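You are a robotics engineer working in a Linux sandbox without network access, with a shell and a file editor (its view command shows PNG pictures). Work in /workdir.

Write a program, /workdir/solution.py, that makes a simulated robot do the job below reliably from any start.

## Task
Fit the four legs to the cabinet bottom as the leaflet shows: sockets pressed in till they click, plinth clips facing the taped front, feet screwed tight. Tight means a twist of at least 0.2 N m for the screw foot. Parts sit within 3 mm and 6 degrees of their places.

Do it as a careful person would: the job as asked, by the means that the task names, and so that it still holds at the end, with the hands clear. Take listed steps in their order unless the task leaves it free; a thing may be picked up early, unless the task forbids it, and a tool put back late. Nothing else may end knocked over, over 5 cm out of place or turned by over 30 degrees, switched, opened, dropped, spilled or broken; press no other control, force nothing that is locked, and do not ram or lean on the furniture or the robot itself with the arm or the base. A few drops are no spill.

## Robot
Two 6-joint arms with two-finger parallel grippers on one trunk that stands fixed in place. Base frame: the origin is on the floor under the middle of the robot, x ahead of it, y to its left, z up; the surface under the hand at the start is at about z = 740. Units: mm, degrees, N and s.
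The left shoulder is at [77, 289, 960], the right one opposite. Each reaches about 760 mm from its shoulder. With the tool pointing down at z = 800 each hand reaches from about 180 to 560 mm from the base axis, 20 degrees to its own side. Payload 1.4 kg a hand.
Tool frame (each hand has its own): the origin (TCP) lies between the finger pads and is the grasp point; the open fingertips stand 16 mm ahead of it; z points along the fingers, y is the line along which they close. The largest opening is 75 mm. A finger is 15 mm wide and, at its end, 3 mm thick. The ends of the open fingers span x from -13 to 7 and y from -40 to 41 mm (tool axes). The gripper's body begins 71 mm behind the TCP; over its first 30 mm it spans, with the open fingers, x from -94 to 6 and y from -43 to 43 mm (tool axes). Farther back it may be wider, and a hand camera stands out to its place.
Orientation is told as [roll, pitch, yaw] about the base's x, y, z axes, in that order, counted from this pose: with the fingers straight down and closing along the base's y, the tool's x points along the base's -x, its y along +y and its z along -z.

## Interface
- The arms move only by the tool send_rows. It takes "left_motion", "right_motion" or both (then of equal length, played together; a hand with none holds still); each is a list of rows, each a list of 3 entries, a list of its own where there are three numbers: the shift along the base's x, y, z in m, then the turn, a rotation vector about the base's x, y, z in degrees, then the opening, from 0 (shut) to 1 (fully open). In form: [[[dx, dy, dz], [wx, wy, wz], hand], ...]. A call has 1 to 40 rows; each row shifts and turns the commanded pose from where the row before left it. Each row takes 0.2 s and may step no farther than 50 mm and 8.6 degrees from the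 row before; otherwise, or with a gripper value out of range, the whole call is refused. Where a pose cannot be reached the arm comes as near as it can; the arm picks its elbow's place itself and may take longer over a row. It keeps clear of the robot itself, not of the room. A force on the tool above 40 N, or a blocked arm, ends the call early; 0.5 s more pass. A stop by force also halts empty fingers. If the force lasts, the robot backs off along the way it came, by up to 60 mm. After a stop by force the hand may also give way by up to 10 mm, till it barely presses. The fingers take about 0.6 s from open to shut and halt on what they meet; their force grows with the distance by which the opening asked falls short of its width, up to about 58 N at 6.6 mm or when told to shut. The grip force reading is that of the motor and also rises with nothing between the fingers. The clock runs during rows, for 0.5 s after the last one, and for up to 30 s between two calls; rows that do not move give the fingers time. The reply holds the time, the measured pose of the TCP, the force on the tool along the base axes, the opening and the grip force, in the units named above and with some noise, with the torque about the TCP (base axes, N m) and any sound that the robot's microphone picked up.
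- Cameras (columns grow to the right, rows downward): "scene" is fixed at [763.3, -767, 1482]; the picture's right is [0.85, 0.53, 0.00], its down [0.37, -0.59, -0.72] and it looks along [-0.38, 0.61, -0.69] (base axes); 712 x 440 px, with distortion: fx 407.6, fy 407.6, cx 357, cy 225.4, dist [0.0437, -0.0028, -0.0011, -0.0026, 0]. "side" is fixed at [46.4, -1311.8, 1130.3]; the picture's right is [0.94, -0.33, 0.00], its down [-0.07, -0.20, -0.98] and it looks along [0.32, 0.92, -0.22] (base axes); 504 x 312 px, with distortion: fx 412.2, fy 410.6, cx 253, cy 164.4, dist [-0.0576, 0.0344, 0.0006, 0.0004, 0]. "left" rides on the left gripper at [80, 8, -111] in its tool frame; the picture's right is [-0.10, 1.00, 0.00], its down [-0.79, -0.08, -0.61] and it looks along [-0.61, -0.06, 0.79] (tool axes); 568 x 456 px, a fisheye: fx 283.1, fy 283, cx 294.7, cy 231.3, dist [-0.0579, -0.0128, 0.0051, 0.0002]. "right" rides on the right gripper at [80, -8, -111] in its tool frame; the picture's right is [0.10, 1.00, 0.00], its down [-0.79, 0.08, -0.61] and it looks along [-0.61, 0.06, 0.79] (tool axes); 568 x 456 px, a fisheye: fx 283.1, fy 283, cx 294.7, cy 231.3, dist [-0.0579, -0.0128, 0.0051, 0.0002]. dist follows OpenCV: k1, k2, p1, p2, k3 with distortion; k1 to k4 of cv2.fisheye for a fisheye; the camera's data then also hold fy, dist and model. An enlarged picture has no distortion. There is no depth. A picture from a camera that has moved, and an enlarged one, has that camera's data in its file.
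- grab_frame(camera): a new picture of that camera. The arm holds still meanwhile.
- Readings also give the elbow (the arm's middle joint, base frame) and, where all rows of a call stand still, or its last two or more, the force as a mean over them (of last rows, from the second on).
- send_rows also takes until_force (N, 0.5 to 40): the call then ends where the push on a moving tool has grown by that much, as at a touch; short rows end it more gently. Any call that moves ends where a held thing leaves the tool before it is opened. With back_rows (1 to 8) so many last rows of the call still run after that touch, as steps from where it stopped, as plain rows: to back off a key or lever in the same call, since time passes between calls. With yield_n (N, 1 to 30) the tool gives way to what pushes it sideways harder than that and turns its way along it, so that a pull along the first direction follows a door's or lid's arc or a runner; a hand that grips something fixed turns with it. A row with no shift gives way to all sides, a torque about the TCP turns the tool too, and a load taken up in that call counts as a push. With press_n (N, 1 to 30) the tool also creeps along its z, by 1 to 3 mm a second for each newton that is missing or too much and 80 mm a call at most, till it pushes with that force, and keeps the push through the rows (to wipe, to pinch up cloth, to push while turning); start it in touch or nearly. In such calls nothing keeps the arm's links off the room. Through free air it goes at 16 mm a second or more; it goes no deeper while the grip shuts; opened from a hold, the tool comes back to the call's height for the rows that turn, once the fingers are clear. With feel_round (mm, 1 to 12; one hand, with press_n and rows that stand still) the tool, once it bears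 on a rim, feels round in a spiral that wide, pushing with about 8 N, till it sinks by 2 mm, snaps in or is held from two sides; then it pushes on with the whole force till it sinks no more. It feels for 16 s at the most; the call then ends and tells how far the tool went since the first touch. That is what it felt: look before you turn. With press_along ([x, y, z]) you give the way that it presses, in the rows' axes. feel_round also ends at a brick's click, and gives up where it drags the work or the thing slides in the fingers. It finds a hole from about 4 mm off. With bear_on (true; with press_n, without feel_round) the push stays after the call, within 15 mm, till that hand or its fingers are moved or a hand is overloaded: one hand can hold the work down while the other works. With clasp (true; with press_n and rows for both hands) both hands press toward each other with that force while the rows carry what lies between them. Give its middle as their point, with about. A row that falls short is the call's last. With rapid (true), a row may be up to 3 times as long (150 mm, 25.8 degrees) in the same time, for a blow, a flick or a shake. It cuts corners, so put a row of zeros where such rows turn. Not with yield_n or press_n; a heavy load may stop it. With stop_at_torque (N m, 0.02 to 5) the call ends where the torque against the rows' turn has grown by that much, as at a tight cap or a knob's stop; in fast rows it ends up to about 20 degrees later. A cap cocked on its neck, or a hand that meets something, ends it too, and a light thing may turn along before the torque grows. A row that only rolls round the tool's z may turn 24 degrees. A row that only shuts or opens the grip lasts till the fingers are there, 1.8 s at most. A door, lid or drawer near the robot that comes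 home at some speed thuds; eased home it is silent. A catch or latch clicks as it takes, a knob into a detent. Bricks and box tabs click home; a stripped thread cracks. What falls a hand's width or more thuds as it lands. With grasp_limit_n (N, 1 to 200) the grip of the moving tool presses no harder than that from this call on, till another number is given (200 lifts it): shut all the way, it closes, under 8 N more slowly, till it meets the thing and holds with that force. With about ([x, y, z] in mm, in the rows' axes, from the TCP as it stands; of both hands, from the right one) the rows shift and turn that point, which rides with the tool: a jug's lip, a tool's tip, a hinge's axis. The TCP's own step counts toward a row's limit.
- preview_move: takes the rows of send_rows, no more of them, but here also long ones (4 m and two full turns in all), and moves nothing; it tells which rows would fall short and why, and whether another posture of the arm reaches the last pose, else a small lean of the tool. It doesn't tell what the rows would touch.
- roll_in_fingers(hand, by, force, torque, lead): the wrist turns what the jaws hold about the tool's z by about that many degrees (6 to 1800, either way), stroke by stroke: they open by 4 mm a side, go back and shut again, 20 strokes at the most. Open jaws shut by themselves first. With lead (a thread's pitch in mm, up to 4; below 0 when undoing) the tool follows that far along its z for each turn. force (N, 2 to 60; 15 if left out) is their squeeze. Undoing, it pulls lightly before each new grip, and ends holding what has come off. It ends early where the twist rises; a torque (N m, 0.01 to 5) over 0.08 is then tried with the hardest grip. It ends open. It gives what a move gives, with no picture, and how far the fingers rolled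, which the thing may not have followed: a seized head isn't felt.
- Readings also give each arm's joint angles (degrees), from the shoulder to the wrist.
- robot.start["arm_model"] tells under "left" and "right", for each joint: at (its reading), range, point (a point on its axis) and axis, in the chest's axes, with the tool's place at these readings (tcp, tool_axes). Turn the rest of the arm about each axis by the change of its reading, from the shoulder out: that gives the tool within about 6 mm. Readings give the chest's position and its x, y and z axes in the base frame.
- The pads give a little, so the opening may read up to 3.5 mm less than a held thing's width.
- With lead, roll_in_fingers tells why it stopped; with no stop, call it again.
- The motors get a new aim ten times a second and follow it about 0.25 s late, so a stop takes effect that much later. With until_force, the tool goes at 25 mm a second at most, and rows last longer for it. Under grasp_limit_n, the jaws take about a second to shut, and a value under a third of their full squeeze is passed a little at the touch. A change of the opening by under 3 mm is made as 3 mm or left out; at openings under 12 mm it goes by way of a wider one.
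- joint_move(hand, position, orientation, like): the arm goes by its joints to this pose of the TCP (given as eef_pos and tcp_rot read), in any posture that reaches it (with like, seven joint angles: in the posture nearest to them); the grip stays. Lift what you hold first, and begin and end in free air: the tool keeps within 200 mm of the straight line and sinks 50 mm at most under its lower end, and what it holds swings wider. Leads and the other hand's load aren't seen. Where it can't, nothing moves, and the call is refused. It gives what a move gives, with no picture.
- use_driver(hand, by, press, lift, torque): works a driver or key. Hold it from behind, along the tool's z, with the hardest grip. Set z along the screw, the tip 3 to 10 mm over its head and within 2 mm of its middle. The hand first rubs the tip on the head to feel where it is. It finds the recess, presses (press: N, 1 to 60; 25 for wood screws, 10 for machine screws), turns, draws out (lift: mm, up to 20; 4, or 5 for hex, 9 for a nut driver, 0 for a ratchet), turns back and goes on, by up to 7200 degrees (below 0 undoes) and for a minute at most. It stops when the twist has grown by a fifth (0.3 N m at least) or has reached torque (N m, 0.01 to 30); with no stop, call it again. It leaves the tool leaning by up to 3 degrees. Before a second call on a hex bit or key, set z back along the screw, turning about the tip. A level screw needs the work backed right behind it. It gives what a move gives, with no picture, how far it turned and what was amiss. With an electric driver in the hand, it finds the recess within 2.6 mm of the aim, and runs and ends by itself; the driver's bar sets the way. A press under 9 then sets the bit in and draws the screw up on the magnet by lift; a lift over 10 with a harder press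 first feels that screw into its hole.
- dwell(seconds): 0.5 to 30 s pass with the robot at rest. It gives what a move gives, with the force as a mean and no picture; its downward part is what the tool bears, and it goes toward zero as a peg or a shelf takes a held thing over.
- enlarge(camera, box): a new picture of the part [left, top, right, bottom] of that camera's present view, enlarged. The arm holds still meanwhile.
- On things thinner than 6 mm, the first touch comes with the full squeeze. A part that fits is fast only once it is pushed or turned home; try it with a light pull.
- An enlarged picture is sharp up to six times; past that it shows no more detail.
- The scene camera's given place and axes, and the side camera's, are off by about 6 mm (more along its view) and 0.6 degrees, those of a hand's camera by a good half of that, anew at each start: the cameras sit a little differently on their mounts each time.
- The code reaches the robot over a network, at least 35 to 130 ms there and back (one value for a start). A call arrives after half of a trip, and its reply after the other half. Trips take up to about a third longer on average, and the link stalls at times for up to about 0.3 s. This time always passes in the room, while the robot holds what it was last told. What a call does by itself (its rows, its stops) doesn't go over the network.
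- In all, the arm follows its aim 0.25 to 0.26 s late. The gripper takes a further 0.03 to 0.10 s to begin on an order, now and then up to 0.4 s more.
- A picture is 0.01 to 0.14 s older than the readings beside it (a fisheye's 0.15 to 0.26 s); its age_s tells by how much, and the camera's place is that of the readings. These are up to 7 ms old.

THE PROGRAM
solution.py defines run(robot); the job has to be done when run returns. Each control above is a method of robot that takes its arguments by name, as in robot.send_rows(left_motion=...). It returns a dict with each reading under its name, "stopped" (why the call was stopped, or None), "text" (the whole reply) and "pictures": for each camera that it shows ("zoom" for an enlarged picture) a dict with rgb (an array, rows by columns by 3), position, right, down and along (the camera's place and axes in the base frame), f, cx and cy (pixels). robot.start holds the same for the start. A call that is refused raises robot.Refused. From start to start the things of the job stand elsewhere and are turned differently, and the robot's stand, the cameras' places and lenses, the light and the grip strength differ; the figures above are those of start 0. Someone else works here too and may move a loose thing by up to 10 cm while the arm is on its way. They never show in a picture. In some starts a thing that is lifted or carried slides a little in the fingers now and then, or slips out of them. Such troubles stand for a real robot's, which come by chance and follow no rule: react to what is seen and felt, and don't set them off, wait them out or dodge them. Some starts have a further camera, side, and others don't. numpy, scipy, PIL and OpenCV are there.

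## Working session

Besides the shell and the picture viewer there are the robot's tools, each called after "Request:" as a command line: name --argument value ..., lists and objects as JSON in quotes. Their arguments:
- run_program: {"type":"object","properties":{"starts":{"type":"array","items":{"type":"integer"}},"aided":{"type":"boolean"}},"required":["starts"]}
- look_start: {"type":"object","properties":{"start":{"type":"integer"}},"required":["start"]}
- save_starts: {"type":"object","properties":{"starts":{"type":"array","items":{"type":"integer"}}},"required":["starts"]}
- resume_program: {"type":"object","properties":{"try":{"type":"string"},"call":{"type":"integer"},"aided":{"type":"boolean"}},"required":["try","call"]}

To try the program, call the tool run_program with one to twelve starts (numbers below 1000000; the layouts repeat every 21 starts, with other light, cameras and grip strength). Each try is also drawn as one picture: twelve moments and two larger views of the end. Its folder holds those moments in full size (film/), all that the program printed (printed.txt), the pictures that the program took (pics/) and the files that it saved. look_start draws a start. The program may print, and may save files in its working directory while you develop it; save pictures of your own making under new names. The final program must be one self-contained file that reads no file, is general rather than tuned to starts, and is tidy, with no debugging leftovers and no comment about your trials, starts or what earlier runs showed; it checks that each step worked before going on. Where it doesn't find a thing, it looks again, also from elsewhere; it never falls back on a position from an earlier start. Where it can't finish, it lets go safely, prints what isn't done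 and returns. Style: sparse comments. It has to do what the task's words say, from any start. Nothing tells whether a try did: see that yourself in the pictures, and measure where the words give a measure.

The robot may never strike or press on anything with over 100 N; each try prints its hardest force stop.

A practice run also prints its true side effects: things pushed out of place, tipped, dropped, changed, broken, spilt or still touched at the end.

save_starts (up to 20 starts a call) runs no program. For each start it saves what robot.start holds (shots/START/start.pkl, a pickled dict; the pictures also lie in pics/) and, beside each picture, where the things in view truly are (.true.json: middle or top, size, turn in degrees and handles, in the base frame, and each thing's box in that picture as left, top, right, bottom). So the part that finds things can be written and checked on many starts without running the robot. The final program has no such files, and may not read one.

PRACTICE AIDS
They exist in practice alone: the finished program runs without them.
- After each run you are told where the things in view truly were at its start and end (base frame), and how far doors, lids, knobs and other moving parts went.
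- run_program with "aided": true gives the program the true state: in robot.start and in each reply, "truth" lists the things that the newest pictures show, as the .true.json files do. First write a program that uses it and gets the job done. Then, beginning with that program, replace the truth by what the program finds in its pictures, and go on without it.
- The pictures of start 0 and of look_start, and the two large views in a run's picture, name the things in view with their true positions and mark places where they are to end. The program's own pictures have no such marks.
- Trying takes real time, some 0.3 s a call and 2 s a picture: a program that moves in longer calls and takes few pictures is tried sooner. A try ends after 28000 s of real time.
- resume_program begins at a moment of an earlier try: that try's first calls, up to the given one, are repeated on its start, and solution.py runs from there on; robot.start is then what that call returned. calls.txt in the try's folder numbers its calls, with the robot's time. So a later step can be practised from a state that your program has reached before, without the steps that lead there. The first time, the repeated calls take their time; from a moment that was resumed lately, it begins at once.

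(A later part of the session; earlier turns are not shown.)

```bash
cd /workdir && for s in 21 22 23 26 29 30 31 32 33 35 37 40; do echo -n "$s: "; grep -B1 ' tight ' runs/022_start$s/dev.txt | grep release | sed 's/.*\(T[-0-9.]*\).*/\1/' | tr '\n' ' '; grep ' tight ' runs/022_start$s/dev.txt | awk '{printf "%s/%s ", $4,$5}'; echo; done; for s in 21 22 23 26 29 30 31 32 33 35 37 40; do echo "== $s"; sed -n '/== square/,$p' runs/022_start$s/dev.txt | cut -c1-150; done
```

```text
21: T0.41 T0.91 T0.71 T0.57 True/0.1 True/0.1 True/0.0 True/0.2 
22: T0.46 T0.46 T0.62 T0.85 True/0.2 True/0.2 True/0.2 True/0.0 
23: T0.61 T0.66 T0.58 T0.72 True/0.1 True/0.0 True/0.0 True/0.0 
26: T0.88 T0.82 T0.56 T0.63 T0.67 True/0.0 True/1.1 True/0.2 True/0.2 True/0.0 
29: T0.49 T0.46 T0.84 T0.66 True/0.1 True/0.2 True/0.3 True/0.3 
30: T0.92 T0.66 T0.64 T0.67 True/0.1 True/0.2 True/0.0 True/0.0 
31: T0.57 T0.49 T0.94 T0.72 True/0.3 True/0.2 True/0.0 True/0.2 
32: T0.58 T0.58 T0.56 T0.80 True/0.2 True/0.0 True/0.0 True/0.2 
33: T0.58 T0.87 T0.68 T0.63 True/0.2 True/0.0 True/0.2 True/0.2 
35: T0.67 T0.58 T0.67 T0.72 True/0.2 True/0.2 True/0.0 True/0.0 
37: T0.72 T0.84 T0.63 T0.82 True/0.1 True/0.1 True/0.0 True/0.2 
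40: T0.70 T0.53 T0.59 T0.68 True/0.2 True/0.2 True/0.0 True/0.0 
== 21
 575 1438 == square (-92, -104) real 4658
 578 1447  fitted True [ 0.4 -1.4  0.5 -1.1 -0.1 -0.8] 0.82 TRUE d[  2.  -14.1   0.1] y174.0 t0
 578 1447 == square (92, -104) real 4675
 580 1450  fitted True [ 1.6 -1.1  0.3 -1.2  0.   9.5] 0.87 TRUE d[  0.1 -24.8   0.4] y-176.0 t0
 583 1461  fitted True [ 0.3  0.4 -1.  -0.1  0.7  9.3] 0.85 TRUE d[  1.3 -26.1   1.5] y-176.0 t0
 586 1465  fitted True [ 0.   0.7 -0.8  0.9  0.9  9.4] 0.82 TRUE d[  1.5 -26.2   1.2] y-176.0 t0
 588 1467  fitted True [ 0.3  0.8 -0.8  1.   0.2  9.4] 0.79 TRUE d[  1.4 -26.3   1.2] y-176.0 t0
 590 1469  fitted True [ 1.2 -0.1 -0.8  0.8  1.   6.8] 0.75 TRUE d[  1.  -26.4   1.2] y-178.0 t0
 591 1473  pushed l(344 175 802 h68 t-40 r1 room75) cost 0.6 [ 25.7 -37.1  16.4]
 593 1480  fitted True [ 1.7 -2.6 -0.2 -1.1  0.6  8.1] 0.86 TRUE d[  0.7 -24.3   0.9] y-177.0 t0
 597 1492  fitted True [ 2.5 -0.1 -1.7  0.4  0.9  8.5] 0.73 TRUE d[ -0.1 -26.5   2.2] y-177.0 t0
 600 1495  fitted True [ 2.3 -0.1 -2.   0.3  0.7  8.6] 0.71 TRUE d[  0.1 -26.6   2.5] y-177.0 t0
 602 1497  fitted True [ 1.1 -0.4 -1.2  0.5  1.5  8.4] 0.81 TRUE d[  1.2 -26.2   1.7] y-177.0 t0
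 604 1500  fitted True [ 1.2 -0.2 -0.9  0.3  1.4  8.3] 0.82 TRUE d[  1.1 -26.4   1.3] y-177.0 t0
 606 1502  fitted True [ 1.4 -0.5 -0.7 -0.1  1.7  8.2] 0.83 TRUE d[  0.9 -26.2   1.3] y-177.0 t0
 607 1506  pushed l(343 174 803 h57 t-32 r-11 room84) cost 0.5 [ 26.9 -36.3  17.2]
 609 1513  fitted True [ 2.  -2.5 -0.2 -1.1  0.5 11.6] 0.85 TRUE d[  0.8 -23.4   0.9] y-173.0 t0
 611 1522  fitted True [ 1.1 -2.7 -0.   0.6 -0.2 12.3] 0.84 TRUE d[  2.  -22.8   0.5] y-173.0 t0
 614 1526  fitted True [ 1.2 -4.3 -0.1 -0.5 -0.1 10.3] 0.93 TRUE d[  1.6 -21.5   0.6] y-175.0 t0
 616 1528  fitted True [ 1.  -4.3  0.2  0.1 -0.4  4.5] 0.87 TRUE d[  1.2 -22.3   0.3] y179.0 t0
 618 1530  fitted True [ 0.5 -4.1 -0.3  0.3  0.3  0.6] 0.89 TRUE d[  1.1 -22.4   0.8] y176.0 t0
 619 1534  pushed l(339 164 802 h-137 t-41 r10 room65) cost 0.4 [ 32.9 -25.9  16.2]
 621 1538  fitted True [ 0.6 -2.5 -0.8 -0.8  0.3  0.7] 0.90 TRUE d[  1.  -24.2   1.4] y176.0 t0
 622 1544 >>> All four legs are fitted.
 622 1544 END real 4878
== 22
 455 1223 == square (-92, -104) real 3993
 457 1227  fitted True [-0.5  0.3  0.6 -0.  -1.4 -0.1] 0.89 TRUE d[-15.    1.1   0.1] y-95.0 t0
 457 1227 == square (92, -104) real 4002
 459 1230  fitted True [-0.4 -0.8  0.5 -0.1 -1.3 -0.2] 0.90 TRUE d[-9.3  1.1  0.2] y-95.0 t0
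 460 1234 >>> All four legs are fitted.
 460 1234 END real 4017
== 23
 481 1258 == square (-92, -104) real 4142
 484 1266  fitted True [ 1.5  0.7 -0.4 -1.2 -0.2  0.7] 0.80 TRUE d[ 5.8 -5.5  1.1] y174.0 t0
 484 1266 == square (92, -104) real 4153
 486 1270  fitted True [ 0.2  1.8  0.1  0.6  0.5 -0.1] 0.80 TRUE d[ 7.5  4.4 -0.7] y173.0 t0
 487 1275 >>> All four legs are fitted.
 487 1275 END real 4169
== 26
 506 1316 == square (92, -104) real 4373
 508 1320  fitted True [-0.1  0.7  0.2  0.6 -1.3  6.3] 0.89 TRUE d[ 0.4 -4.5  0.4] y-68.0 t0
 513 1336  fitted True [ 2.   0.7  0.2 -0.2 -1.1  6. ] 0.82 TRUE d[-1.7 -4.7  0.5] y-68.0 t0
 516 1339  fitted True [ 2.   0.7 -0.6  1.  -0.6  5.5] 0.86 TRUE d[-1.7 -4.5  1.2] y-68.0 t0
 518 1341  fitted True [ 1.   1.4  0.3  0.9 -0.5  2.7] 0.87 TRUE d[-1.7 -4.6  0.3] y-71.0 t0
 520 1343  fitted True [ 0.8  1.3 -0.4  0.5 -0.7 -2.5] 0.87 TRUE d[-1.3 -5.2  1. ] y-77.0 t0
 521 1347  pushed r(395 -97 802 h-64 t-21 r14 room77) cost 0.0 [ 32.8 -31.8  18. ]
 523 1351  fitted True [-0.8  2.  -0.9  0.8 -0.8 -2.6] 0.83 TRUE d[ 0.3 -5.8  1.5] y-77.0 t0
 523 1351 == square (-92, -104) real 4455
 526 1359  fitted True [ 0.2  2.8  0.6  0.3 -1.2 -3.4] 0.85 TRUE d[-6.7 -7.6  0.1] y-78.0 t1
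 530 1369  fitted True [-1.6  3.  -0.7 -0.3 -0.1 -3.8] 0.90 TRUE d[-5.1 -7.9  1.2] y-78.0 t1
 533 1372  fitted True [-1.1  3.1 -0.6  0.  -0.3 -3.6] 0.83 TRUE d[-5.6 -7.9  1.1] y-78.0 t1
 535 1374  fitted True [-1.4  2.9 -0.7  0.1 -0.3 -3.4] 0.88 TRUE d[-5.3 -7.6  1.2] y-78.0 t1
 537 1375  fitted True [-1.3  2.8 -0.5  0.  -0.3 -2.9] 0.89 TRUE d[-5.4 -7.5  1.1] y-77.0 t1
 539 1377  fitted True [-0.8  2.7 -0.7  0.3 -0.4 -3.2] 0.87 TRUE d[-5.9 -7.4  1.2] y-77.0 t1
 541 1379  fitted True [-0.8  2.7 -0.8  0.1 -0.5 -3.5] 0.86 TRUE d[-5.8 -7.5  1.3] y-78.0 t1
 543 1381  fitted True [-0.8  2.9 -0.5 -0.2 -0.5 -3.5] 0.85 TRUE d[-5.8 -7.7  1. ] y-78.0 t1
 545 1382  fitted True [-1.3  2.6 -0.4 -0.2 -0.6 -3.6] 0.82 TRUE d[-5.4 -7.4  0.9] y-78.0 t1
 546 1387  pushed l(340 150 802 h67 t-31 r-13 room80) cost 0.2 [-33.9 -29.1  17.2]
 548 1391  fitted True [ 1.   2.4  0.6 -0.2 -1.5 -3.7] 0.86 TRUE d[-7.5 -7.2  0. ] y-78.0 t1
 550 1401  fitted True [-0.7  2.  -0.1 -0.4 -0.3 -3.6] 0.79 TRUE d[-6.  -6.9  0.7] y-78.0 t1
 553 1404  fitted True [ 0.1  2.9  1.5  1.4 -3.8 -3.8] 0.75 TRUE d[-6.1 -7.5 -0.5] y-78.0 t1
 555 1406  fitted True [-1.   2.2  0.1 -0.3 -0.1 -2.3] 0.76 TRUE d[-5.7 -6.9  0.4] y-76.0 t1
 557 1408  fitted True [-1.   1.9  0.2 -0.4 -0.1 -1.4] 0.78 TRUE d[-5.7 -7.5  0.3] y-75.0 t1
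 559 1410  fitted True [-0.7  1.9 -0.1 -0.3 -0.2  0.2] 0.77 TRUE d[-6.1 -7.3  0.6] y-74.0 t1
 560 1414  pushed l(333 137 802 h-136 t-40 r0 room74) cost 0.8 [-25.6 -36.6  16.4]
 562 1420  fitted True [ 1.1  2.3  0.4 -0.1 -1.4 -0.8] 0.86 TRUE d[-7.6 -7.8  0.2] y-75.0 t1
 563 1424 >>> All four legs are fitted.
 563 1424 END real 4610
== 29
 516 1329 == square (92, -104) real 4272
 519 1337  fitted True [-1.4  2.8 -0.8 -0.2  0.4 -4.9] 0.89 TRUE d[ 30.1 -15.5   1.3] y2.0 t0
 523 1345  fitted True [-1.8  1.7  0.8 -0.9  0.5 -0.3] 0.89 TRUE d[ 29.9 -14.5  -0.4] y2.0 t0
 525 1351  pushed r(537 -66 802 h67 t49 r0 room75) cost 1.2 [-32.3 -37.8  15.1]
 527 1353  fitted True [-1.7  2.5 -0.7 -0.1  0.5 -4.9] 0.89 TRUE d[ 30.5 -15.2   1.2] y2.0 t0
 530 1361  fitted True [-0.8  1.5  0.6  0.1 -0.2 -4.7] 0.90 TRUE d[ 29.7 -14.1  -0.1] y2.0 t0
 533 1364  fitted True [-1.8  1.4  0.7  0.4 -0.1 -3.9] 0.90 TRUE d[ 30.6 -14.   -0.2] y2.0 t0
 535 1366  fitted True [-2.1  0.9  0.5 -0.2 -0.2 -3. ] 0.90 TRUE d[ 30.7 -13.6  -0.1] y2.0 t0
 537 1368  fitted True [-2.5  0.7  0.6  0.  -0.1 -2.2] 0.92 TRUE d[ 31.  -13.3  -0.1] y2.0 t0
 539 1369  fitted True [-3.3  1.1  1.3  1.2  0.2  2.3] 0.92 TRUE d[ 31.2 -13.7  -0.6] y5.0 t0
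 540 1373  pushed r(541 -69 800 h90 t56 r0 room28) cost 0.6 [-28.8 -39.4  14.3]
 542 1376  fitted True [-1.   3.2 -0.3 -0.   0.5 -0.1] 0.90 TRUE d[ 30.2 -15.9   0.8] y7.0 t0
 542 1376 == square (-92, -104) real 4362
 544 1380  fitted True [-0.9  1.2  0.4  1.3  0.9 -0.9] 0.89 TRUE d[ 29.3 -13.7  -0.8] y7.0 t0
 545 1386 >>> All four legs are fitted.
 545 1386 END real 4377
== 30
 504 1327 == square (92, -104) real 4272
 507 1336  fitted True [-0.4 -0.6 -0.1 -0.8 -0.5 -1.6] 0.91 TRUE d[-11.6  22.4   0.5] y76.0 t0
 507 1336 == square (-92, -104) real 4287
 510 1344  fitted True [-0.6  1.3 -0.6 -0.4 -1.2 -6.4] 0.91 TRUE d[-5.5 18.4  1. ] y71.0 t0
 513 1352  fitted True [-1.3  0.8  0.7 -1.2 -0.  -6.2] 0.89 TRUE d[-5.  18.7 -0.2] y71.0 t0
 516 1355  fitted True [-0.7  1.8  0.7 -0.1 -0.2 -5.7] 0.77 TRUE d[-5.6 17.8 -0.2] y73.0 t0
 518 1357  fitted True [-0.3  1.   0.7 -0.9 -0.1 -0.1] 0.81 TRUE d[-5.2 18.9 -0.2] y78.0 t0
 519 1361  pushed r(620 -120 802 h56 t50 r8 room39) cost 2.4 [-35.9 -28.7  14.9]
 522 1370  fitted True [ 1.5 -0.6  0.1 -0.2 -0.7  1. ] 0.88 TRUE d[-6.9 20.4  0.3] y79.0 t0
 523 1374 >>> All four legs are fitted.
 523 1374 END real 4359
== 31
 507 1313 == square (92, -104) real 4477
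 510 1322  fitted True [ 0.3  0.5 -0.3  0.  -1.4 -3.7] 0.93 TRUE d[-26.7  33.8   0.9] y-88.0 t0
 515 1338  fitted True [-1.1  1.1  1.1 -0.2 -0.9 -3.7] 0.88 TRUE d[-25.4  33.2  -0.5] y-88.0 t0
 518 1344  fitted True [-1.2  2.1  0.9 -0.1 -0.5 -3.7] 0.82 TRUE d[-25.4  32.2  -0.3] y-88.0 t0
 520 1345  fitted True [-1.2  2.1  0.8 -0.1 -0.  -3.7] 0.87 TRUE d[-25.5  32.2  -0.3] y-88.0 t0
 522 1347  fitted True [-1.3  1.8  0.8 -0.1 -0.  -3.2] 0.87 TRUE d[-25.4  32.5  -0.3] y-88.0 t0
 524 1349  fitted True [-1.5  1.7  0.9 -0.2 -0.1 -3.2] 0.85 TRUE d[-25.2  32.6  -0.4] y-88.0 t0
 526 1351  fitted True [-1.4  1.8  0.8 -0.2 -0.  -2.4] 0.86 TRUE d[-25.3  31.6  -0.3] y-87.0 t0
 528 1353  fitted True [-1.3  2.1  1.1 -0.2 -0.1 -1.4] 0.87 TRUE d[-25.4  31.5  -0.6] y-86.0 t0
 530 1356  fitted True [-1.2  1.5  0.8 -0.4 -0.  -1.3] 0.85 TRUE d[-25.5  32.   -0.3] y-86.0 t0
 532 1358  fitted True [-1.3  1.7  1.  -0.4 -0.  -1.3] 0.84 TRUE d[-25.4  31.8  -0.5] y-86.0 t0
 533 1363  pushed r(326 -120 803 h144 t-40 r0 room75) cost 0.2 [-32.1 -35.9  16.4]
 536 1374  fitted True [ 0.3 -0.  -0.1 -0.4 -0.8 -1.1] 0.92 TRUE d[-26.9  33.6   0.7] y-86.0 t0
 536 1374 == square (-92, -104) real 4591
 539 1384  fitted True [ 0.2  0.9  0.3  0.4 -1.4 -8.5] 0.91 TRUE d[-25.2  32.8   0.4] y-94.0 t0
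 543 1397  fitted True [ 0.7  0.8 -1.7 -0.  -0.  -9.1] 0.90 TRUE d[-26.   32.7   2.2] y-94.0 t0
 546 1401  fitted True [ 1.2  0.8  0.2  0.  -0.7 -8.6] 0.92 TRUE d[-26.4  32.8   0.4] y-94.0 t0
 548 1403  fitted True [ 1.5  0.3 -0.1 -0.1 -0.8 -9.1] 0.89 TRUE d[-26.6  33.3   0.7] y-94.0 t0
 550 1405  fitted True [ 1.3 -0.   0.4 -1.  -0.9 -9.4] 0.86 TRUE d[-26.4  33.4   0.2] y-94.0 t0
 552 1407  fitted True [ 1.3 -0.1  0.5 -0.7 -0.9 -9.3] 0.85 TRUE d[-26.3  33.5   0.1] y-94.0 t0
 553 1412  pushed l(321 68 802 h54 t-31 r-13 room81) cost 0.2 [-33.9 -29.1  17.2]
 555 1417  fitted True [ 0.7 -0.  -0.3 -0.2 -1.  -8.9] 0.93 TRUE d[-25.7  33.5   0.9] y-94.0 t0
 559 1428  fitted True [ 1.9  0.7 -0.  -0.1 -0.6 -8.8] 0.93 TRUE d[-27.   32.9   0.6] y-94.0 t0
 562 1432  fitted True [ 1.5  0.4  0.1  0.  -0.8 -9. ] 0.90 TRUE d[-26.7  33.2   0.5] y-94.0 t0
 564 1434  fitted True [ 1.2  0.   0.5  0.2 -0.8 -2.9] 0.88 TRUE d[-26.3  33.3   0.1] y-88.0 t0
 566 1436  fitted True [ 0.7 -0.2  0.4  0.2 -0.7  0.4] 0.88 TRUE d[-25.8  33.    0.2] y-84.0 t0
 567 1440  pushed l(313 62 803 h83 t-30 r-13 room14) cost 0.1 [-34.2 -31.2  17.2]
 569 1444  fitted True [-0.6 -0.4  0.3 -0.4 -1.1  0.4] 0.93 TRUE d[-24.5  33.    0.3] y-84.0 t0
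 570 1448 >>> All four legs are fitted.
 570 1448 END real 4750
== 32
 533 1345 == square (-92, -104) real 4437
 536 1353  fitted True [-1.1  1.4 -0.1  0.3 -1.3  1.1] 0.86 TRUE d[-18.2   7.2   0.8] y-92.0 t0
 536 1353 == square (92, -104) real 4448
 539 1360  fitted True [-0.6  1.9 -0.8 -0.7 -1.  -2.4] 0.80 TRUE d[-6.9  6.9  1.5] y-95.0 t0
 540 1364 >>> All four legs are fitted.
 540 1364 END real 4467
== 33
 468 1223 == square (92, -104) real 3964
 470 1226  fitted True [ 1.  -0.5  0.4  0.1 -1.5  0.1] 0.88 TRUE d[-19.3   6.9   0.3] y-82.0 t0
 470 1226 == square (-92, -104) real 3971
 472 1229  fitted True [ 0.8  1.1  0.1  0.  -1.1 -4.3] 0.89 TRUE d[-13.4   7.5   0.5] y-86.0 t0
 475 1238  fitted True [ 0.8  3.   0.9  5.2 -4.5 -3.9] 0.84 TRUE d[-12.7   6.5   0.2] y-86.0 t0
 478 1242  fitted True [-0.8  1.4 -1.7 -0.4  0.4 -4.4] 0.87 TRUE d[-12.    7.2   2.2] y-86.0 t0
 480 1243  fitted True [-0.9  1.5 -0.8 -0.7  0.4 -4.4] 0.86 TRUE d[-11.9   7.    1.3] y-86.0 t0
 482 1245  fitted True [-0.7  0.8 -0.5 -0.4  0.4 -3.7] 0.83 TRUE d[-12.1   7.9   1. ] y-86.0 t0
 484 1247  fitted True [-0.6  0.2  1.4 -0.3 -1.2  0.2] 0.75 TRUE d[-12.    7.9  -0.8] y-82.0 t0
 485 1251  pushed r(342 46 805 h123 t-11 r-15 room76) cost 0.0 [-29.3 -33.6  18.5]
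 488 1261  fitted True [ 1.1 -0.2 -0.3  0.4 -0.6  1. ] 0.94 TRUE d[-13.8   8.5   0.8] y-81.0 t0
 489 1265 >>> All four legs are fitted.
 489 1265 END real 4050
== 35
 527 1348 == square (-92, -104) real 4309
 530 1357  fitted True [-0.9  0.2  0.5  0.8  0.2 -0.2] 0.69 TRUE d[-17.   25.5  -1. ] y90.0 t0
 530 1357 == square (92, -104) real 4323
 533 1367  fitted True [-0.5 -0.8  0.7  0.1  0.  -1.7] 0.64 TRUE d[-15.6  27.6  -1.2] y89.0 t0
 534 1372 >>> All four legs are fitted.
 534 1372 END real 4347
== 37
 467 1258 == square (92, -104) real 4054
 469 1262  fitted True [ 1.9 -0.4  0.   0.6 -1.   8.3] 0.83 TRUE d[-18.8  25.3   0.6] y-74.0 t0
 473 1276  fitted True [ 2.8 -1.5 -0.2  0.  -1.   7.8] 0.85 TRUE d[-19.7  26.3   0.8] y-74.0 t0
 476 1280  fitted True [ 3.2 -1.4 -0.3  0.9 -0.8  7.1] 0.86 TRUE d[-20.   26.2   0.9] y-75.0 t0
 478 1282  fitted True [ 2.3 -0.9  0.   0.  -1.   1.4] 0.83 TRUE d[-20.   26.    0.6] y-80.0 t0
 480 1284  fitted True [ 2.2 -0.3 -0.1 -0.3 -1.  -3.1] 0.85 TRUE d[-19.8  25.8   0.7] y-85.0 t0
 481 1288  pushed r(385 -167 803 h-68 t-20 r14 room58) cost 0.0 [ 32.8 -31.8  18. ]
 483 1292  fitted True [ 0.   0.7 -0.3 -0.2 -1.1 -3.2] 0.75 TRUE d[-17.6  24.7   0.9] y-85.0 t0
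 487 1304  fitted True [-0.9 -0.1 -1.7  0.4  0.2 -2.8] 0.76 TRUE d[-16.9  25.7   2.2] y-85.0 t0
 490 1307  fitted True [-1.   0.9 -1.1  0.5 -0.  -2.8] 0.80 TRUE d[-16.8  24.7   1.6] y-85.0 t0
 492 1309  fitted True [-1.   1.7  0.4  0.3 -0.1 -2.7] 0.81 TRUE d[-16.7  23.9   0.1] y-85.0 t0
 494 1310  fitted True [-1.   1.4 -0.7  0.5  0.1 -2.3] 0.75 TRUE d[-16.8  24.3   1.2] y-85.0 t0
 496 1312  fitted True [-0.8  1.2 -1.1  0.8 -0.2 -1.2] 0.67 TRUE d[-16.9  23.6   1.6] y-83.0 t0
 497 1316  pushed r(370 -103 801 h149 t-40 r-1 room57) cost 0.2 [-32.1 -35.9  16.4]
 500 1327  fitted True [ 1.  -0.3 -0.8  0.6 -0.8 -0.5] 0.84 TRUE d[-18.7  25.2   1.4] y-83.0 t0
 500 1327 == square (-92, -104) real 4202
 502 1331  fitted True [ 0.6 -0.4  0.7  0.7 -1.2  0.7] 0.89 TRUE d[-12.1  26.1   0. ] y-82.0 t0
 503 1335 >>> All four legs are fitted.
 503 1335 END real 4214
== 40
 481 1248 == square (-92, -104) real 4173
 483 1251  fitted True [-0.4 -1.3 -0.  -1.5 -0.1  1.1] 0.76 TRUE d[-5.1 -4.1 -0.3] y-177.0 t0
 483 1251 == square (92, -104) real 4180
 485 1254  fitted True [ 0.4 -1.4  0.9 -1.6  0.2 -5.6] 0.86 TRUE d[-5.2  2.3 -0.2] y176.0 t0
 489 1268  fitted True [-0.5  0.7 -1.1 -0.4  0.2 -5.5] 0.80 TRUE d[-4.3  0.4  1.7] y176.0 t0
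 492 1271  fitted True [-0.2  0.4 -2.2 -0.1  1.  -5.9] 0.80 TRUE d[-4.8  0.7  2.7] y176.0 t0
 494 1273  fitted True [ 0.   0.3 -0.9 -0.4  0.7 -4.4] 0.85 TRUE d[-5.7  0.8  1.4] y178.0 t0
 496 1274  fitted True [-0.6  0.  -0.8 -0.4  0.7 -0.5] 0.86 TRUE d[-5.6  0.1  1.3] y-179.0 t0
 497 1279  pushed l(357 127 801 h83 t-40 r1 room48) cost 0.2 [-28.2 -37.5  16.4]
 499 1285  fitted True [-0.8 -2.1 -0.  -1.5  0.5 -0.4] 0.89 TRUE d[-5.4  2.1  0.7] y-178.0 t0
 500 1290 >>> All four legs are fitted.
 500 1290 END real 4255
```

```bash
cd /workdir && cat src/d_arm.py
```

```text
# ---------------------------------------------------------------- the arms

FULL_OPENING = 75.0
FINGERS = {side: finger_shape([side]) for side in (-1, 1)}
PALM = palm_shape()
PANEL = panel_shape()
JOINTS = [0, 1, 3, 4, 5, 6]


class Chain:
    """Kinematics of one arm as its motors tell them."""

    def __init__(self, model, chest):
        self.rest = np.array(model['at'])[JOINTS] * DEG
        self.limits = np.array(model['range'])[JOINTS] * DEG
        self.points = np.array(model['point'])[JOINTS] + chest
        self.axes = unit(np.array(model['axis'])[JOINTS])
        u, _, vt = np.linalg.svd(np.array(model['tool_axes']).T)
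        self.tool = frame(np.array(model['tcp']) + chest, u @ vt)
        P, A = self.points, self.axes
        wrist = P[5] + A[5] * ((P[4] - P[5]) @ A[5])
        self.wrist = apply(inv(self.tool), wrist)
        self.base = P[0]
        self.shoulder = (norm((P[1] - P[0])[:2]), P[1][2])
        self.links = (norm(P[2] - P[1]), norm(P[3] - P[2]), norm(wrist - P[3]))
        self.signs, self.zero = np.ones(6), np.zeros(6)
        at_rest = self.solve(self.tool)[0]
        self.signs = np.sign(np.diag(self.solve(np.array([self.forward(self.rest + 0.01 * e) for e in np.eye(6)]))[0] - at_rest))
        self.zero = self.rest - self.signs * at_rest

    def forward(self, q, joints=False):
        M, points, axes = np.eye(4), [], []
        for p, a, angle in zip(self.points, self.axes, q - self.rest):
            points.append(M[:3, :3] @ p + M[:3, 3])
            axes.append(M[:3, :3] @ a)
            R = rot(a * angle)
            M = M @ frame(p - R @ p, R)
        return (M @ self.tool, np.array(points), np.array(axes)) if joints else M @ self.tool

    def solve(self, M, bend=0.0):
        """Joint angles for a stack of poses, with the elbow bent at least so far, and the reach in mm left unused."""
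        x, z = M[..., :3, 0], M[..., :3, 2]
        wrist = M[..., :3, :3] @ self.wrist + M[..., :3, 3]
        d = wrist - self.base
        swing = np.arctan2(d[..., 1], d[..., 0])
        out = np.stack([np.cos(swing), np.sin(swing), 0 * swing], -1)
        across = np.cross(EZ, out)
        pitch = np.arctan2(dot(z, out), z[..., 2]) % (2 * np.pi)
        upper, fore, drop = self.links
        r = dot(d, out) - self.shoulder[0] - drop * np.sin(pitch)
        h = wrist[..., 2] - self.shoulder[1] - drop * np.cos(pitch)
        span = np.hypot(r, h)
        elbow = np.arccos(np.clip((span ** 2 - upper ** 2 - fore ** 2) / (2 * upper * fore), -1, np.cos(bend)))
        lift = np.arctan2(r, h) - np.arctan2(fore * np.sin(elbow), upper + fore * np.cos(elbow))
        hinge = unit(np.cross(across, z))
        roll = np.arctan2(dot(np.cross(hinge, x), z), dot(hinge, x))
        angles = np.stack([swing, lift, elbow, pitch - lift - elbow, np.arcsin(np.clip(dot(z, across), -1, 1)), roll], -1)
        return self.zero + self.signs * angles, upper + fore - span


class Arm:
    """One arm with its camera. Poses are true ones, through a calibration against the panel."""

    SPREADS = np.r_[30, 30, 8, np.array([1.0, 1.0, 5.0]) * DEG,            # base
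                    0.8, 0.8, 0.8, np.full(3, 0.5 * DEG),                  # camera
                    np.array([0.1, 1.5, 1.5, 4, 3, 5]) * DEG,              # joint zeros
                    np.array([0.08, 0.08, 0.5, 0.5]) * DEG,                # sag per N m
                    np.array([0.04, 0.05, 0.05]) * DEG, 1.5, 1.5, 1.5]     # play, link lengths
    PLAY = np.array([0.14, 0.05, 0.05]) * DEG
    STIFFNESS = np.array([80.0, 80, 80, 10, 10, 10])
    FRICTION = np.array([0.13, 0.2, 0.2, 0.24, 0.28, 0.2]) * DEG
    LOADED_FRICTION = np.array([0, 0.4, 0, 0, 0, 0]) * DEG                 # more, with the upper arm level
    LOOSE_JOINTS = [0, 4, 5]
    MARGINS = np.array([3, 3, 3, 2.5, 12, 4]) * DEG
    MOST_WRIST_TORQUE = 2.4
    MOST_STRETCH = 22.0

    def __init__(self, link, name):
        self.link, self.name = link, name
        self.side = 1 if name == 'left' else -1
        self.chain = Chain(link.reply['arm_model'][name], np.array(link.reply['chest position']))
        self.camera = inv(self.reading()) @ camera_pose(link.reply['pictures'][name])
        self.forget()
        self.q = self.aim = self.command = self.chain.solve(self.reading())[0]
        self.heading, self.play = np.zeros(6), np.zeros(3)
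        self.rows, self.trail = [], []
        self.opening = FULL_OPENING
        self.load = self.grasp = None

    def forget(self):
        self.errors, self.sights, self.gain = np.zeros(len(self.SPREADS)), [], np.ones(3)
        self.stretch = self.MOST_STRETCH

    def reading(self):
        reply = self.link.reply
        R = Rotation.from_euler('xyz', reply[self.name + '_tcp_rot'], degrees=True).as_matrix()
        return frame(reply[self.name + '_eef_pos'], R @ TOOL_DOWN)

    def width(self):
        return self.link.reply[self.name + '_gripper_width']

    def twist(self):
        """The torque with which the work resists a clockwise turn."""
        return self.link.reply[self.name + '_ft_torque'][2]

    def track(self, q):
        self.play = self.play_after(q)
        self.q = q

    def play_after(self, q):
        return np.clip(self.play + (q - self.q)[self.LOOSE_JOINTS] / self.PLAY, -1, 1)

    def true_camera(self, reading, play, errors=None):
        e = self.errors if errors is None else errors
        q = self.chain.solve(reading)[0]
        M, P, A = self.chain.forward(q, True)
        weights = np.array([14, 10, 8, 9]) / 1000
        centres = np.array([(P[1] + P[2]) / 2, (P[2] + P[3]) / 2, (P[3] + P[4]) / 2, apply(M, (-30, 0, -110))])
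        moments = [A[j] @ np.cross(weights[j - 1:] @ (centres[j - 1:] - P[j]), -EZ) for j in range(1, 5)]
        q = q + e[12:18]
        q[1:5] += e[18:22] * (moments - np.array([10, 5, 0, 0]))
        q[self.LOOSE_JOINTS] += (e[22:25] - self.PLAY) * play
        stretch = frame(e[25:28] @ unit(P[2:5] - P[1:4]))
        C = stretch @ self.chain.forward(q) @ inv(M) @ reading @ self.camera @ frame(e[6:9], rot(e[9:12]))
        return self.base_error(e) @ C

    @staticmethod
    def base_error(e):
        middle = np.array([450, 0, PANEL_Z])
        return frame(middle + e[:3], rot(e[3:6])) @ frame(-middle)

    def pose(self):
        return self.true_camera(self.reading(), self.play) @ inv(self.camera)

    def reading_for(self, M, play=None):
        """What the motors have to read for the tool to be truly at M."""
        reading = self.chain.forward(self.joints_for(M)[0])
        for _ in range(3):
            now = self.play_after(self.chain.solve(reading)[0]) if play is None else play
            reading = nudge(reading, offset(self.true_camera(reading, now) @ inv(self.camera), M))
        return reading

    def joints_for(self, M):
        """Joint readings for a stack of true poses, and how far in mm each is from the arm's limits."""
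        e = self.errors
        flange = inv(self.base_error(e)) @ M @ self.camera @ inv(self.camera @ frame(e[6:9], rot(e[9:12])))
        q, spare = self.chain.solve(flange, 15 * DEG)
        q = q - e[12:18]
        return q, np.minimum(self.room(q, spare), self.room(*self.chain.solve(frame(EX * self.stretch) @ flange)))

    def room(self, q, spare):
        angles = np.minimum(q - self.chain.limits[:, 0], self.chain.limits[:, 1] - q) - self.MARGINS
        return np.minimum(spare - 6, 2 * angles.min(-1) / DEG)

    def find_stretch(self):
        """The joints' errors cost as much reach as they shift the tool in a middling posture."""
        q = self.chain.solve(tool_pose(self.chain.base * (1, 1, 0) + (350, 0, 900), 0, 0))[0]
        self.stretch = offset(self.chain.forward(q + self.errors[12:18]), self.chain.forward(q))[0]

    def pose_at(self, q):
        e = self.errors
        return (self.base_error(e) @ self.chain.forward(q + e[12:18]) @ self.camera @ frame(e[6:9], rot(e[9:12]))
                @ inv(self.camera))

    def within_reach(self, M):
        """M, drawn toward the shoulder if the arm can't get there."""
        inward = unit((self.chain.base - M[:3, 3]) * (1, 1, 0))
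        q, room = self.joints_for(np.array([frame(inward * d) @ M for d in range(0, 61, 2)]))
        return M if room[0] > -2 else self.pose_at(q[np.argmax(room > -2)])

    def held(self):
        """The load's pose in tool axes."""
        return self.camera @ self.load.pose

    def carrying(self, pose):
        """The tool's pose that brings the load to this one."""
        return pose @ inv(self.held())

    def misfit(self):
        return np.median([norm(offset(self.true_camera(reading, play), C)[:3]) for reading, play, C, _ in self.sights])

    def calibrate(self, view, information):
        """Takes in where the camera truly was for this view."""
        spread = np.linalg.inv(information) + np.linalg.inv(slack(0.25, 0.25, 0.05, 0.05))
        self.sights.append((view.reading, view.play, view.pose, np.linalg.cholesky(np.linalg.inv(spread)).T))

        def misses(x):
            return np.concatenate([L @ offset(self.true_camera(reading, play, x * self.SPREADS), C)
                                   for reading, play, C, L in self.sights])

        x = self.errors / self.SPREADS
        for _ in range(2):
            r = misses(x)
            J = np.array([misses(x + 1e-3 * e) - r for e in np.eye(len(x))]).T * 1e3
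            weight = np.ones(len(r))
            for _ in range(4):
                step = -np.linalg.solve(J.T @ (weight[:, None] * J) + np.eye(len(x)), J.T @ (weight * r) + x)
                weight = np.repeat(1 / (1 + ((r + J @ step).reshape(-1, 6) ** 2).mean(1) / 9), 6)
            x = x + step
        self.errors = x * self.SPREADS

    def find_fingers(self, views):
        """Corrects the camera's place on the hand from how the open fingers show."""
        hand = Body(finger_shape((-1, 1), FULL_OPENING), inv(self.camera))
        for view in views:
            view.riders = [hand, Body(PALM, hand.pose)]
        fit(views, [hand], {hand: slack(6, 8, 0.05, 0.05)}, reach=8)
        self.camera = inv(hand.pose)
        for view in views:
            view.riders = self.riders()

    def riders(self):
        back = inv(self.camera)
        bodies = [Body(FINGERS[side], back @ frame((0, side * self.width() / 2, 0))) for side in (-1, 1)]
        return bodies + [Body(PALM, back)] + ([self.load] if self.load else [])

    def look(self, points=None, margin=10):
        """A new view: the whole picture, or the part with these points enlarged."""
        pose = self.true_camera(self.reading(), self.play)
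        if points is None:
            picture = self.link.call('grab_frame', camera=self.name)['pictures'][self.name]
        else:
            whole = self.link.whole[self.name]
            uv = whole.pixels(apply(inv(pose), points))
            half = min(max(np.ptp(uv, axis=0).max() / 2 + margin, 48), 150)
            middle = np.clip((uv.min(0) + uv.max(0)) / 2, half, whole.size - half - 1)
            corners = np.rint(np.r_[middle - half, middle + half]).astype(int)
            picture = self.link.call('enlarge', camera=self.name, box=corners.tolist())['pictures']['zoom']
        view = View(picture, pose, self.gain, self.riders())
        view.reading, view.play = self.reading(), self.play
        return view

    def queue(self, commands, wait=0):
        """Adds rows that command these joint angles, then rows that stand still. Nothing moves before send."""
        steps = []
        for q in commands:
            q = np.clip(q, *self.chain.limits.T)
            step = offset(self.chain.forward(self.command), self.chain.forward(q))
            count = int(max(norm(step[:3]) / 48, norm(step[3:]) / (8.4 * DEG))) + 1
            steps += [step / count] * count
            self.command = q
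            self.trail.append(q)
        self.rows += [[(step[:3] / 1000).tolist(), (step[3:] / DEG).tolist(), self.opening / FULL_OPENING]
                      for step in steps + [np.zeros(6)] * wait]
        return self

    def send(self, wait=1, free=True, **options):
        """Plays the queued rows and tells whether they were stopped; free means that they end touching nothing."""
        rows, trail, stopped = self.queue([], wait).rows, self.trail, None
        self.rows, self.trail = [], []
        while rows and not stopped:
            stopped = self.link.call('send_rows', **{self.name + '_motion': rows[:40]}, **options)['stopped']
            rows = rows[40:]
        self.aim = self.chain.solve(self.reading())[0]
        if len(trail) > 2:
            self.track(self.aim - (trail[-1] - trail[-3]))
        self.track(self.aim)
        if stopped:
            self.heading = np.zeros(6)
        if stopped or free:
            self.command = self.q + self.lag()
        if self.load and self.width() < self.grasp.width - 12:
            pose, self.load = self.pose() @ self.held(), None
            raise Lost('it slipped out of the fingers', pose)
        if stopped and free:
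            raise Trouble(stopped)
        return bool(stopped)

    def lag(self):
        """How far friction keeps each joint behind its command."""
        return self.heading * (self.FRICTION + self.LOADED_FRICTION * abs(np.sin(self.aim[1])))

    def follow(self, path, force=None, point=None, twist=0.0):
        """Queues these joint readings, leading each joint by its friction and by what a force and a twist take."""
        for q in path:
            self.heading, self.aim = np.clip(self.heading + (q - self.aim) / (0.08 * DEG), -1, 1), q
            self.queue([q + self.lag() + (0 if force is None else self.lead(q, force, point, twist))])
        return self

    def sweep(self, path):
        """Queues a smooth move through a list of joint readings."""
        path = np.array([self.aim, *path])
        dense = np.vstack([np.linspace(a, b, 3, endpoint=False) for a, b in zip(path, path[1:])] + [path[-1:]])
        poses = [self.chain.forward(q) for q in dense]
        gaps = [offset(a, b) for a, b in zip(poses, poses[1:])]
        length = np.r_[0, np.cumsum([max(norm(g[:3]) / 42, norm(g[3:]) / (7.6 * DEG), 1e-6) for g in gaps])]
        count = int(length[-1] + 2.6)
        speed = np.minimum(1, np.minimum(np.arange(count) + 1, count - np.arange(count)) / 2.5)
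        marks = np.cumsum(speed) / speed.sum() * length[-1]
        return self.follow(np.array([np.interp(marks, length, column) for column in dense.T]).T)

    def glide(self, M, speed=12.0):
        """Queues a straight move of the tool to M, at about speed mm a row."""
        here = self.pose_at(self.aim)
        for goal in [M] if self.joints_for(M)[1] > -2 else [nudge(here, offset(here, M) / 2), M]:
            start = self.chain.forward(self.aim)
            step = offset(start, self.reading_for(self.within_reach(goal)))
            count = int(max(norm(step[:3]) / speed, norm(step[3:]) / (5 * DEG))) + 1
            self.follow(self.chain.solve(np.array([nudge(start, step * (i + 1) / count) for i in range(count)]))[0])
        return self

    def jacobian(self, q, point):
        """How a point of the tool moves, and the tool turns, with each joint."""
        M, P, A = self.chain.forward(q, True)
        return np.c_[np.cross(A, apply(M, point) - P), A].T

    def settle(self, M, point=(0, 0, 0), within=0.8, tries=4):
        """Corrects until this point of the tool is where M has it."""
        for _ in range(tries):
            now = self.pose()
            miss, twist = apply(M, point) - apply(now, point), offset(now, M)[3:]
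            straight = norm(twist) < 0.8 * DEG
            if norm(miss[:2]) < within and abs(miss[2]) < 1.5 and straight:
                return
            J = self.jacobian(self.q, point)
            step = np.r_[np.linalg.solve(J[:3, :3], miss), 0, 0, 0] if straight else np.linalg.solve(J, np.r_[miss, twist])
            step[abs(step) * np.linalg.norm(J[:3] + 100 * J[3:], axis=0) < 0.25] = 0
            self.follow([self.q + step * min(1, 3 * DEG / (abs(step).max() + 1e-9))]).send(2)

    def lead(self, q, force, point, twist=0.0):
        """How far the joints must be led for this point of the tool to push with a force (N) and a twist (N m).

        Where that would be too much for the wrist, the push is slanted toward the fingers' line.
        """
        J = self.jacobian(q, point)
        lever, force = J[:3, 3] / 1000, np.array(force, float)
        excess = lever @ force - np.clip(lever @ force, -self.MOST_WRIST_TORQUE, self.MOST_WRIST_TORQUE)
        force[:2] -= excess * lever[:2] / (lever[:2] @ lever[:2] + 1e-9)
        return J.T @ np.r_[force / 1000, 0, 0, twist] / self.STIFFNESS

    def bear(self, force, point=(0, 0, 0), twist=0.0, rows=3):
        """Queues a push from where the tool stands."""
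        goal = self.aim + self.lag() + self.lead(self.aim, force, point, twist)
        return self.queue(np.linspace(self.command, goal, rows + 1)[1:])

    def relax(self):
        self.heading = np.zeros(6)
        return self.bear((0, 0, 0), rows=1 + int(abs(self.command - self.aim).max() / (3 * DEG)))

    def grip(self, width):
        self.opening = width
        return self.queue([], 2)


class Link:
    """The robot, with its newest readings and the sounds heard."""

    def __init__(self, robot):
        self.robot, self.reply, self.heard = robot, robot.start, ''
        self.whole = {name: View(robot.start['pictures'][name], np.eye(4)) for name in HANDS}

    def call(self, name, **arguments):
        try:
            reply = getattr(self.robot, name)(**arguments)
        except self.robot.Refused as refusal:
            raise Trouble(f'{name} was refused: {refusal}') from refusal
        if 'left_eef_pos' in reply:
            self.reply = reply
        self.heard += str(reply.get('heard') or '')
        return reply


# ---------------------------------------------------------------- the panel

def white_gain(rgb):
    white = np.median(rgb.reshape(-1, 3), 0) + 1e-3
    return white[1] / white


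def plan_view(view, colour, points, bodies=()):
    """How well the colour fits at each of a grid of points; nan where it can't be seen."""
    uv, seen = view.project(points)
    values = view.likeness(view.colours(uv), colour)
    seen &= view.colours(uv).max(-1) > 6
    seen[seen] = ~view.hidden(points[seen], bodies, grow=2)
    return np.where(seen, values, np.nan)


def find_panel(view, near=(450, 0), within=220):
    """The panel's rough pose: a white rectangle with yellow tape along one short side."""
    cell = 5.0
    xs, ys = np.arange(100, 900, cell), np.arange(-450, 450, cell)
    grid = np.stack([*np.meshgrid(xs, ys), np.full((len(ys), len(xs)), PANEL_Z)], -1)
    yellow = np.nan_to_num(plan_view(view, 'yellow', grid)).astype(np.float32)
    white = np.nan_to_num(plan_view(view, 'white', grid) + yellow - 0.5).astype(np.float32)
    patch = np.stack(np.meshgrid(*[np.arange(-48, 49) * cell] * 2), -1)
    best, allowed = (0, None), np.hypot(xs - near[0], ys[:, None] - near[1]) < within
    for yaw, size in itertools.product(np.arange(0, 360, 4) * DEG, (0.92, 1.0, 1.08)):
        x, y = np.moveaxis(patch @ rot(EZ * yaw)[:2, :2] / size, -1, 0)
        out = np.maximum(abs(x) - 132, abs(y) - 150)
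        outline = (out < 0) * (0.3 + 0.7 * (out > -25)) - 1.0 * ((out > 3) & (out < 25))
        tape = 3.0 * ((abs(x) < 55) & (abs(y + 132) < 18))
        score = allowed * (cv2.filter2D(white, -1, np.float32(outline)) + cv2.filter2D(yellow, -1, np.float32(tape)))
        row, column = np.unravel_index(score.argmax(), score.shape)
        if score[row, column] > best[0]:
            best = (score[row, column], level(xs[column], ys[row], PANEL_Z, yaw))
    if best[1] is None:
        raise Trouble('the panel does not show')
    return best[1]


def sight_panel(view, panel, others=(), rough=False):
    """Corrects the view's pose from the panel's edges; returns the share found and the information."""
    start, best = view.pose, (0, view.pose, None)
    for reach in ((40, 20, 60) if rough else (0, 15, 40)):
        view.pose = start
        if reach:
            fit([view], [panel], {view: slack(12, 12, 4, 4)}, others, reach, 2.5)
        information = fit([view], [panel], {view: slack(15, 15, 5, 5)}, others, 6)
        share = rate([view], panel, others)[0]
        if share > best[0]:
            best = (share, view.pose, information[view])
        if best[0] > 0.8:
            break
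    view.pose = best[1]
    return best[0], best[2]


def panel_poses(arm, panel, count, clear):
    """Postures, as unlike each other as may be, from which the camera sees most of the panel."""
    rng = np.random.default_rng(0)
    middle = panel.pose[:3, 3]
    marks = apply(panel.pose, PANEL.points[::6])
    probe, options = arm.link.whole[arm.name], []
    probe.riders = arm.riders()
    for _ in range(1500):
        p = middle + rng.uniform((-220, -160, 130), (80, 160, 210)) + EY * arm.side * 70
        M = tool_pose(p, rng.uniform(-130, 130) * DEG, rng.uniform(-25, 55) * DEG) @ turn(EX, rng.uniform(-12, 12) * DEG)
        q, room = arm.joints_for(M)
        probe.pose = M @ arm.camera
        if room < 8 or probe.pose[2, 3] < PANEL_Z + 150 or p[0] < 300 or arm.side * p[1] < -40 or not clear(M):
            continue
        uv, seen = probe.project(marks)
        if (seen & (uv[:, 1] > 15) & ~probe.hidden(marks, ())).mean() > 0.7:
            options.append(q)
    chosen = [arm.q]
    while options and len(chosen) <= count:
        gaps = np.linalg.norm((np.array(options)[:, None] - chosen) * (0.7, 1, 1, 1, 1, 0.6), axis=2).min(1)
        chosen.append(options.pop(int(gaps.argmax())))
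    tour = [chosen.pop(0)]
    while chosen:
        tour.append(chosen.pop(int(np.argmin([abs(q - tour[-1]).max() for q in chosen]))))
    return tour[1:]
```

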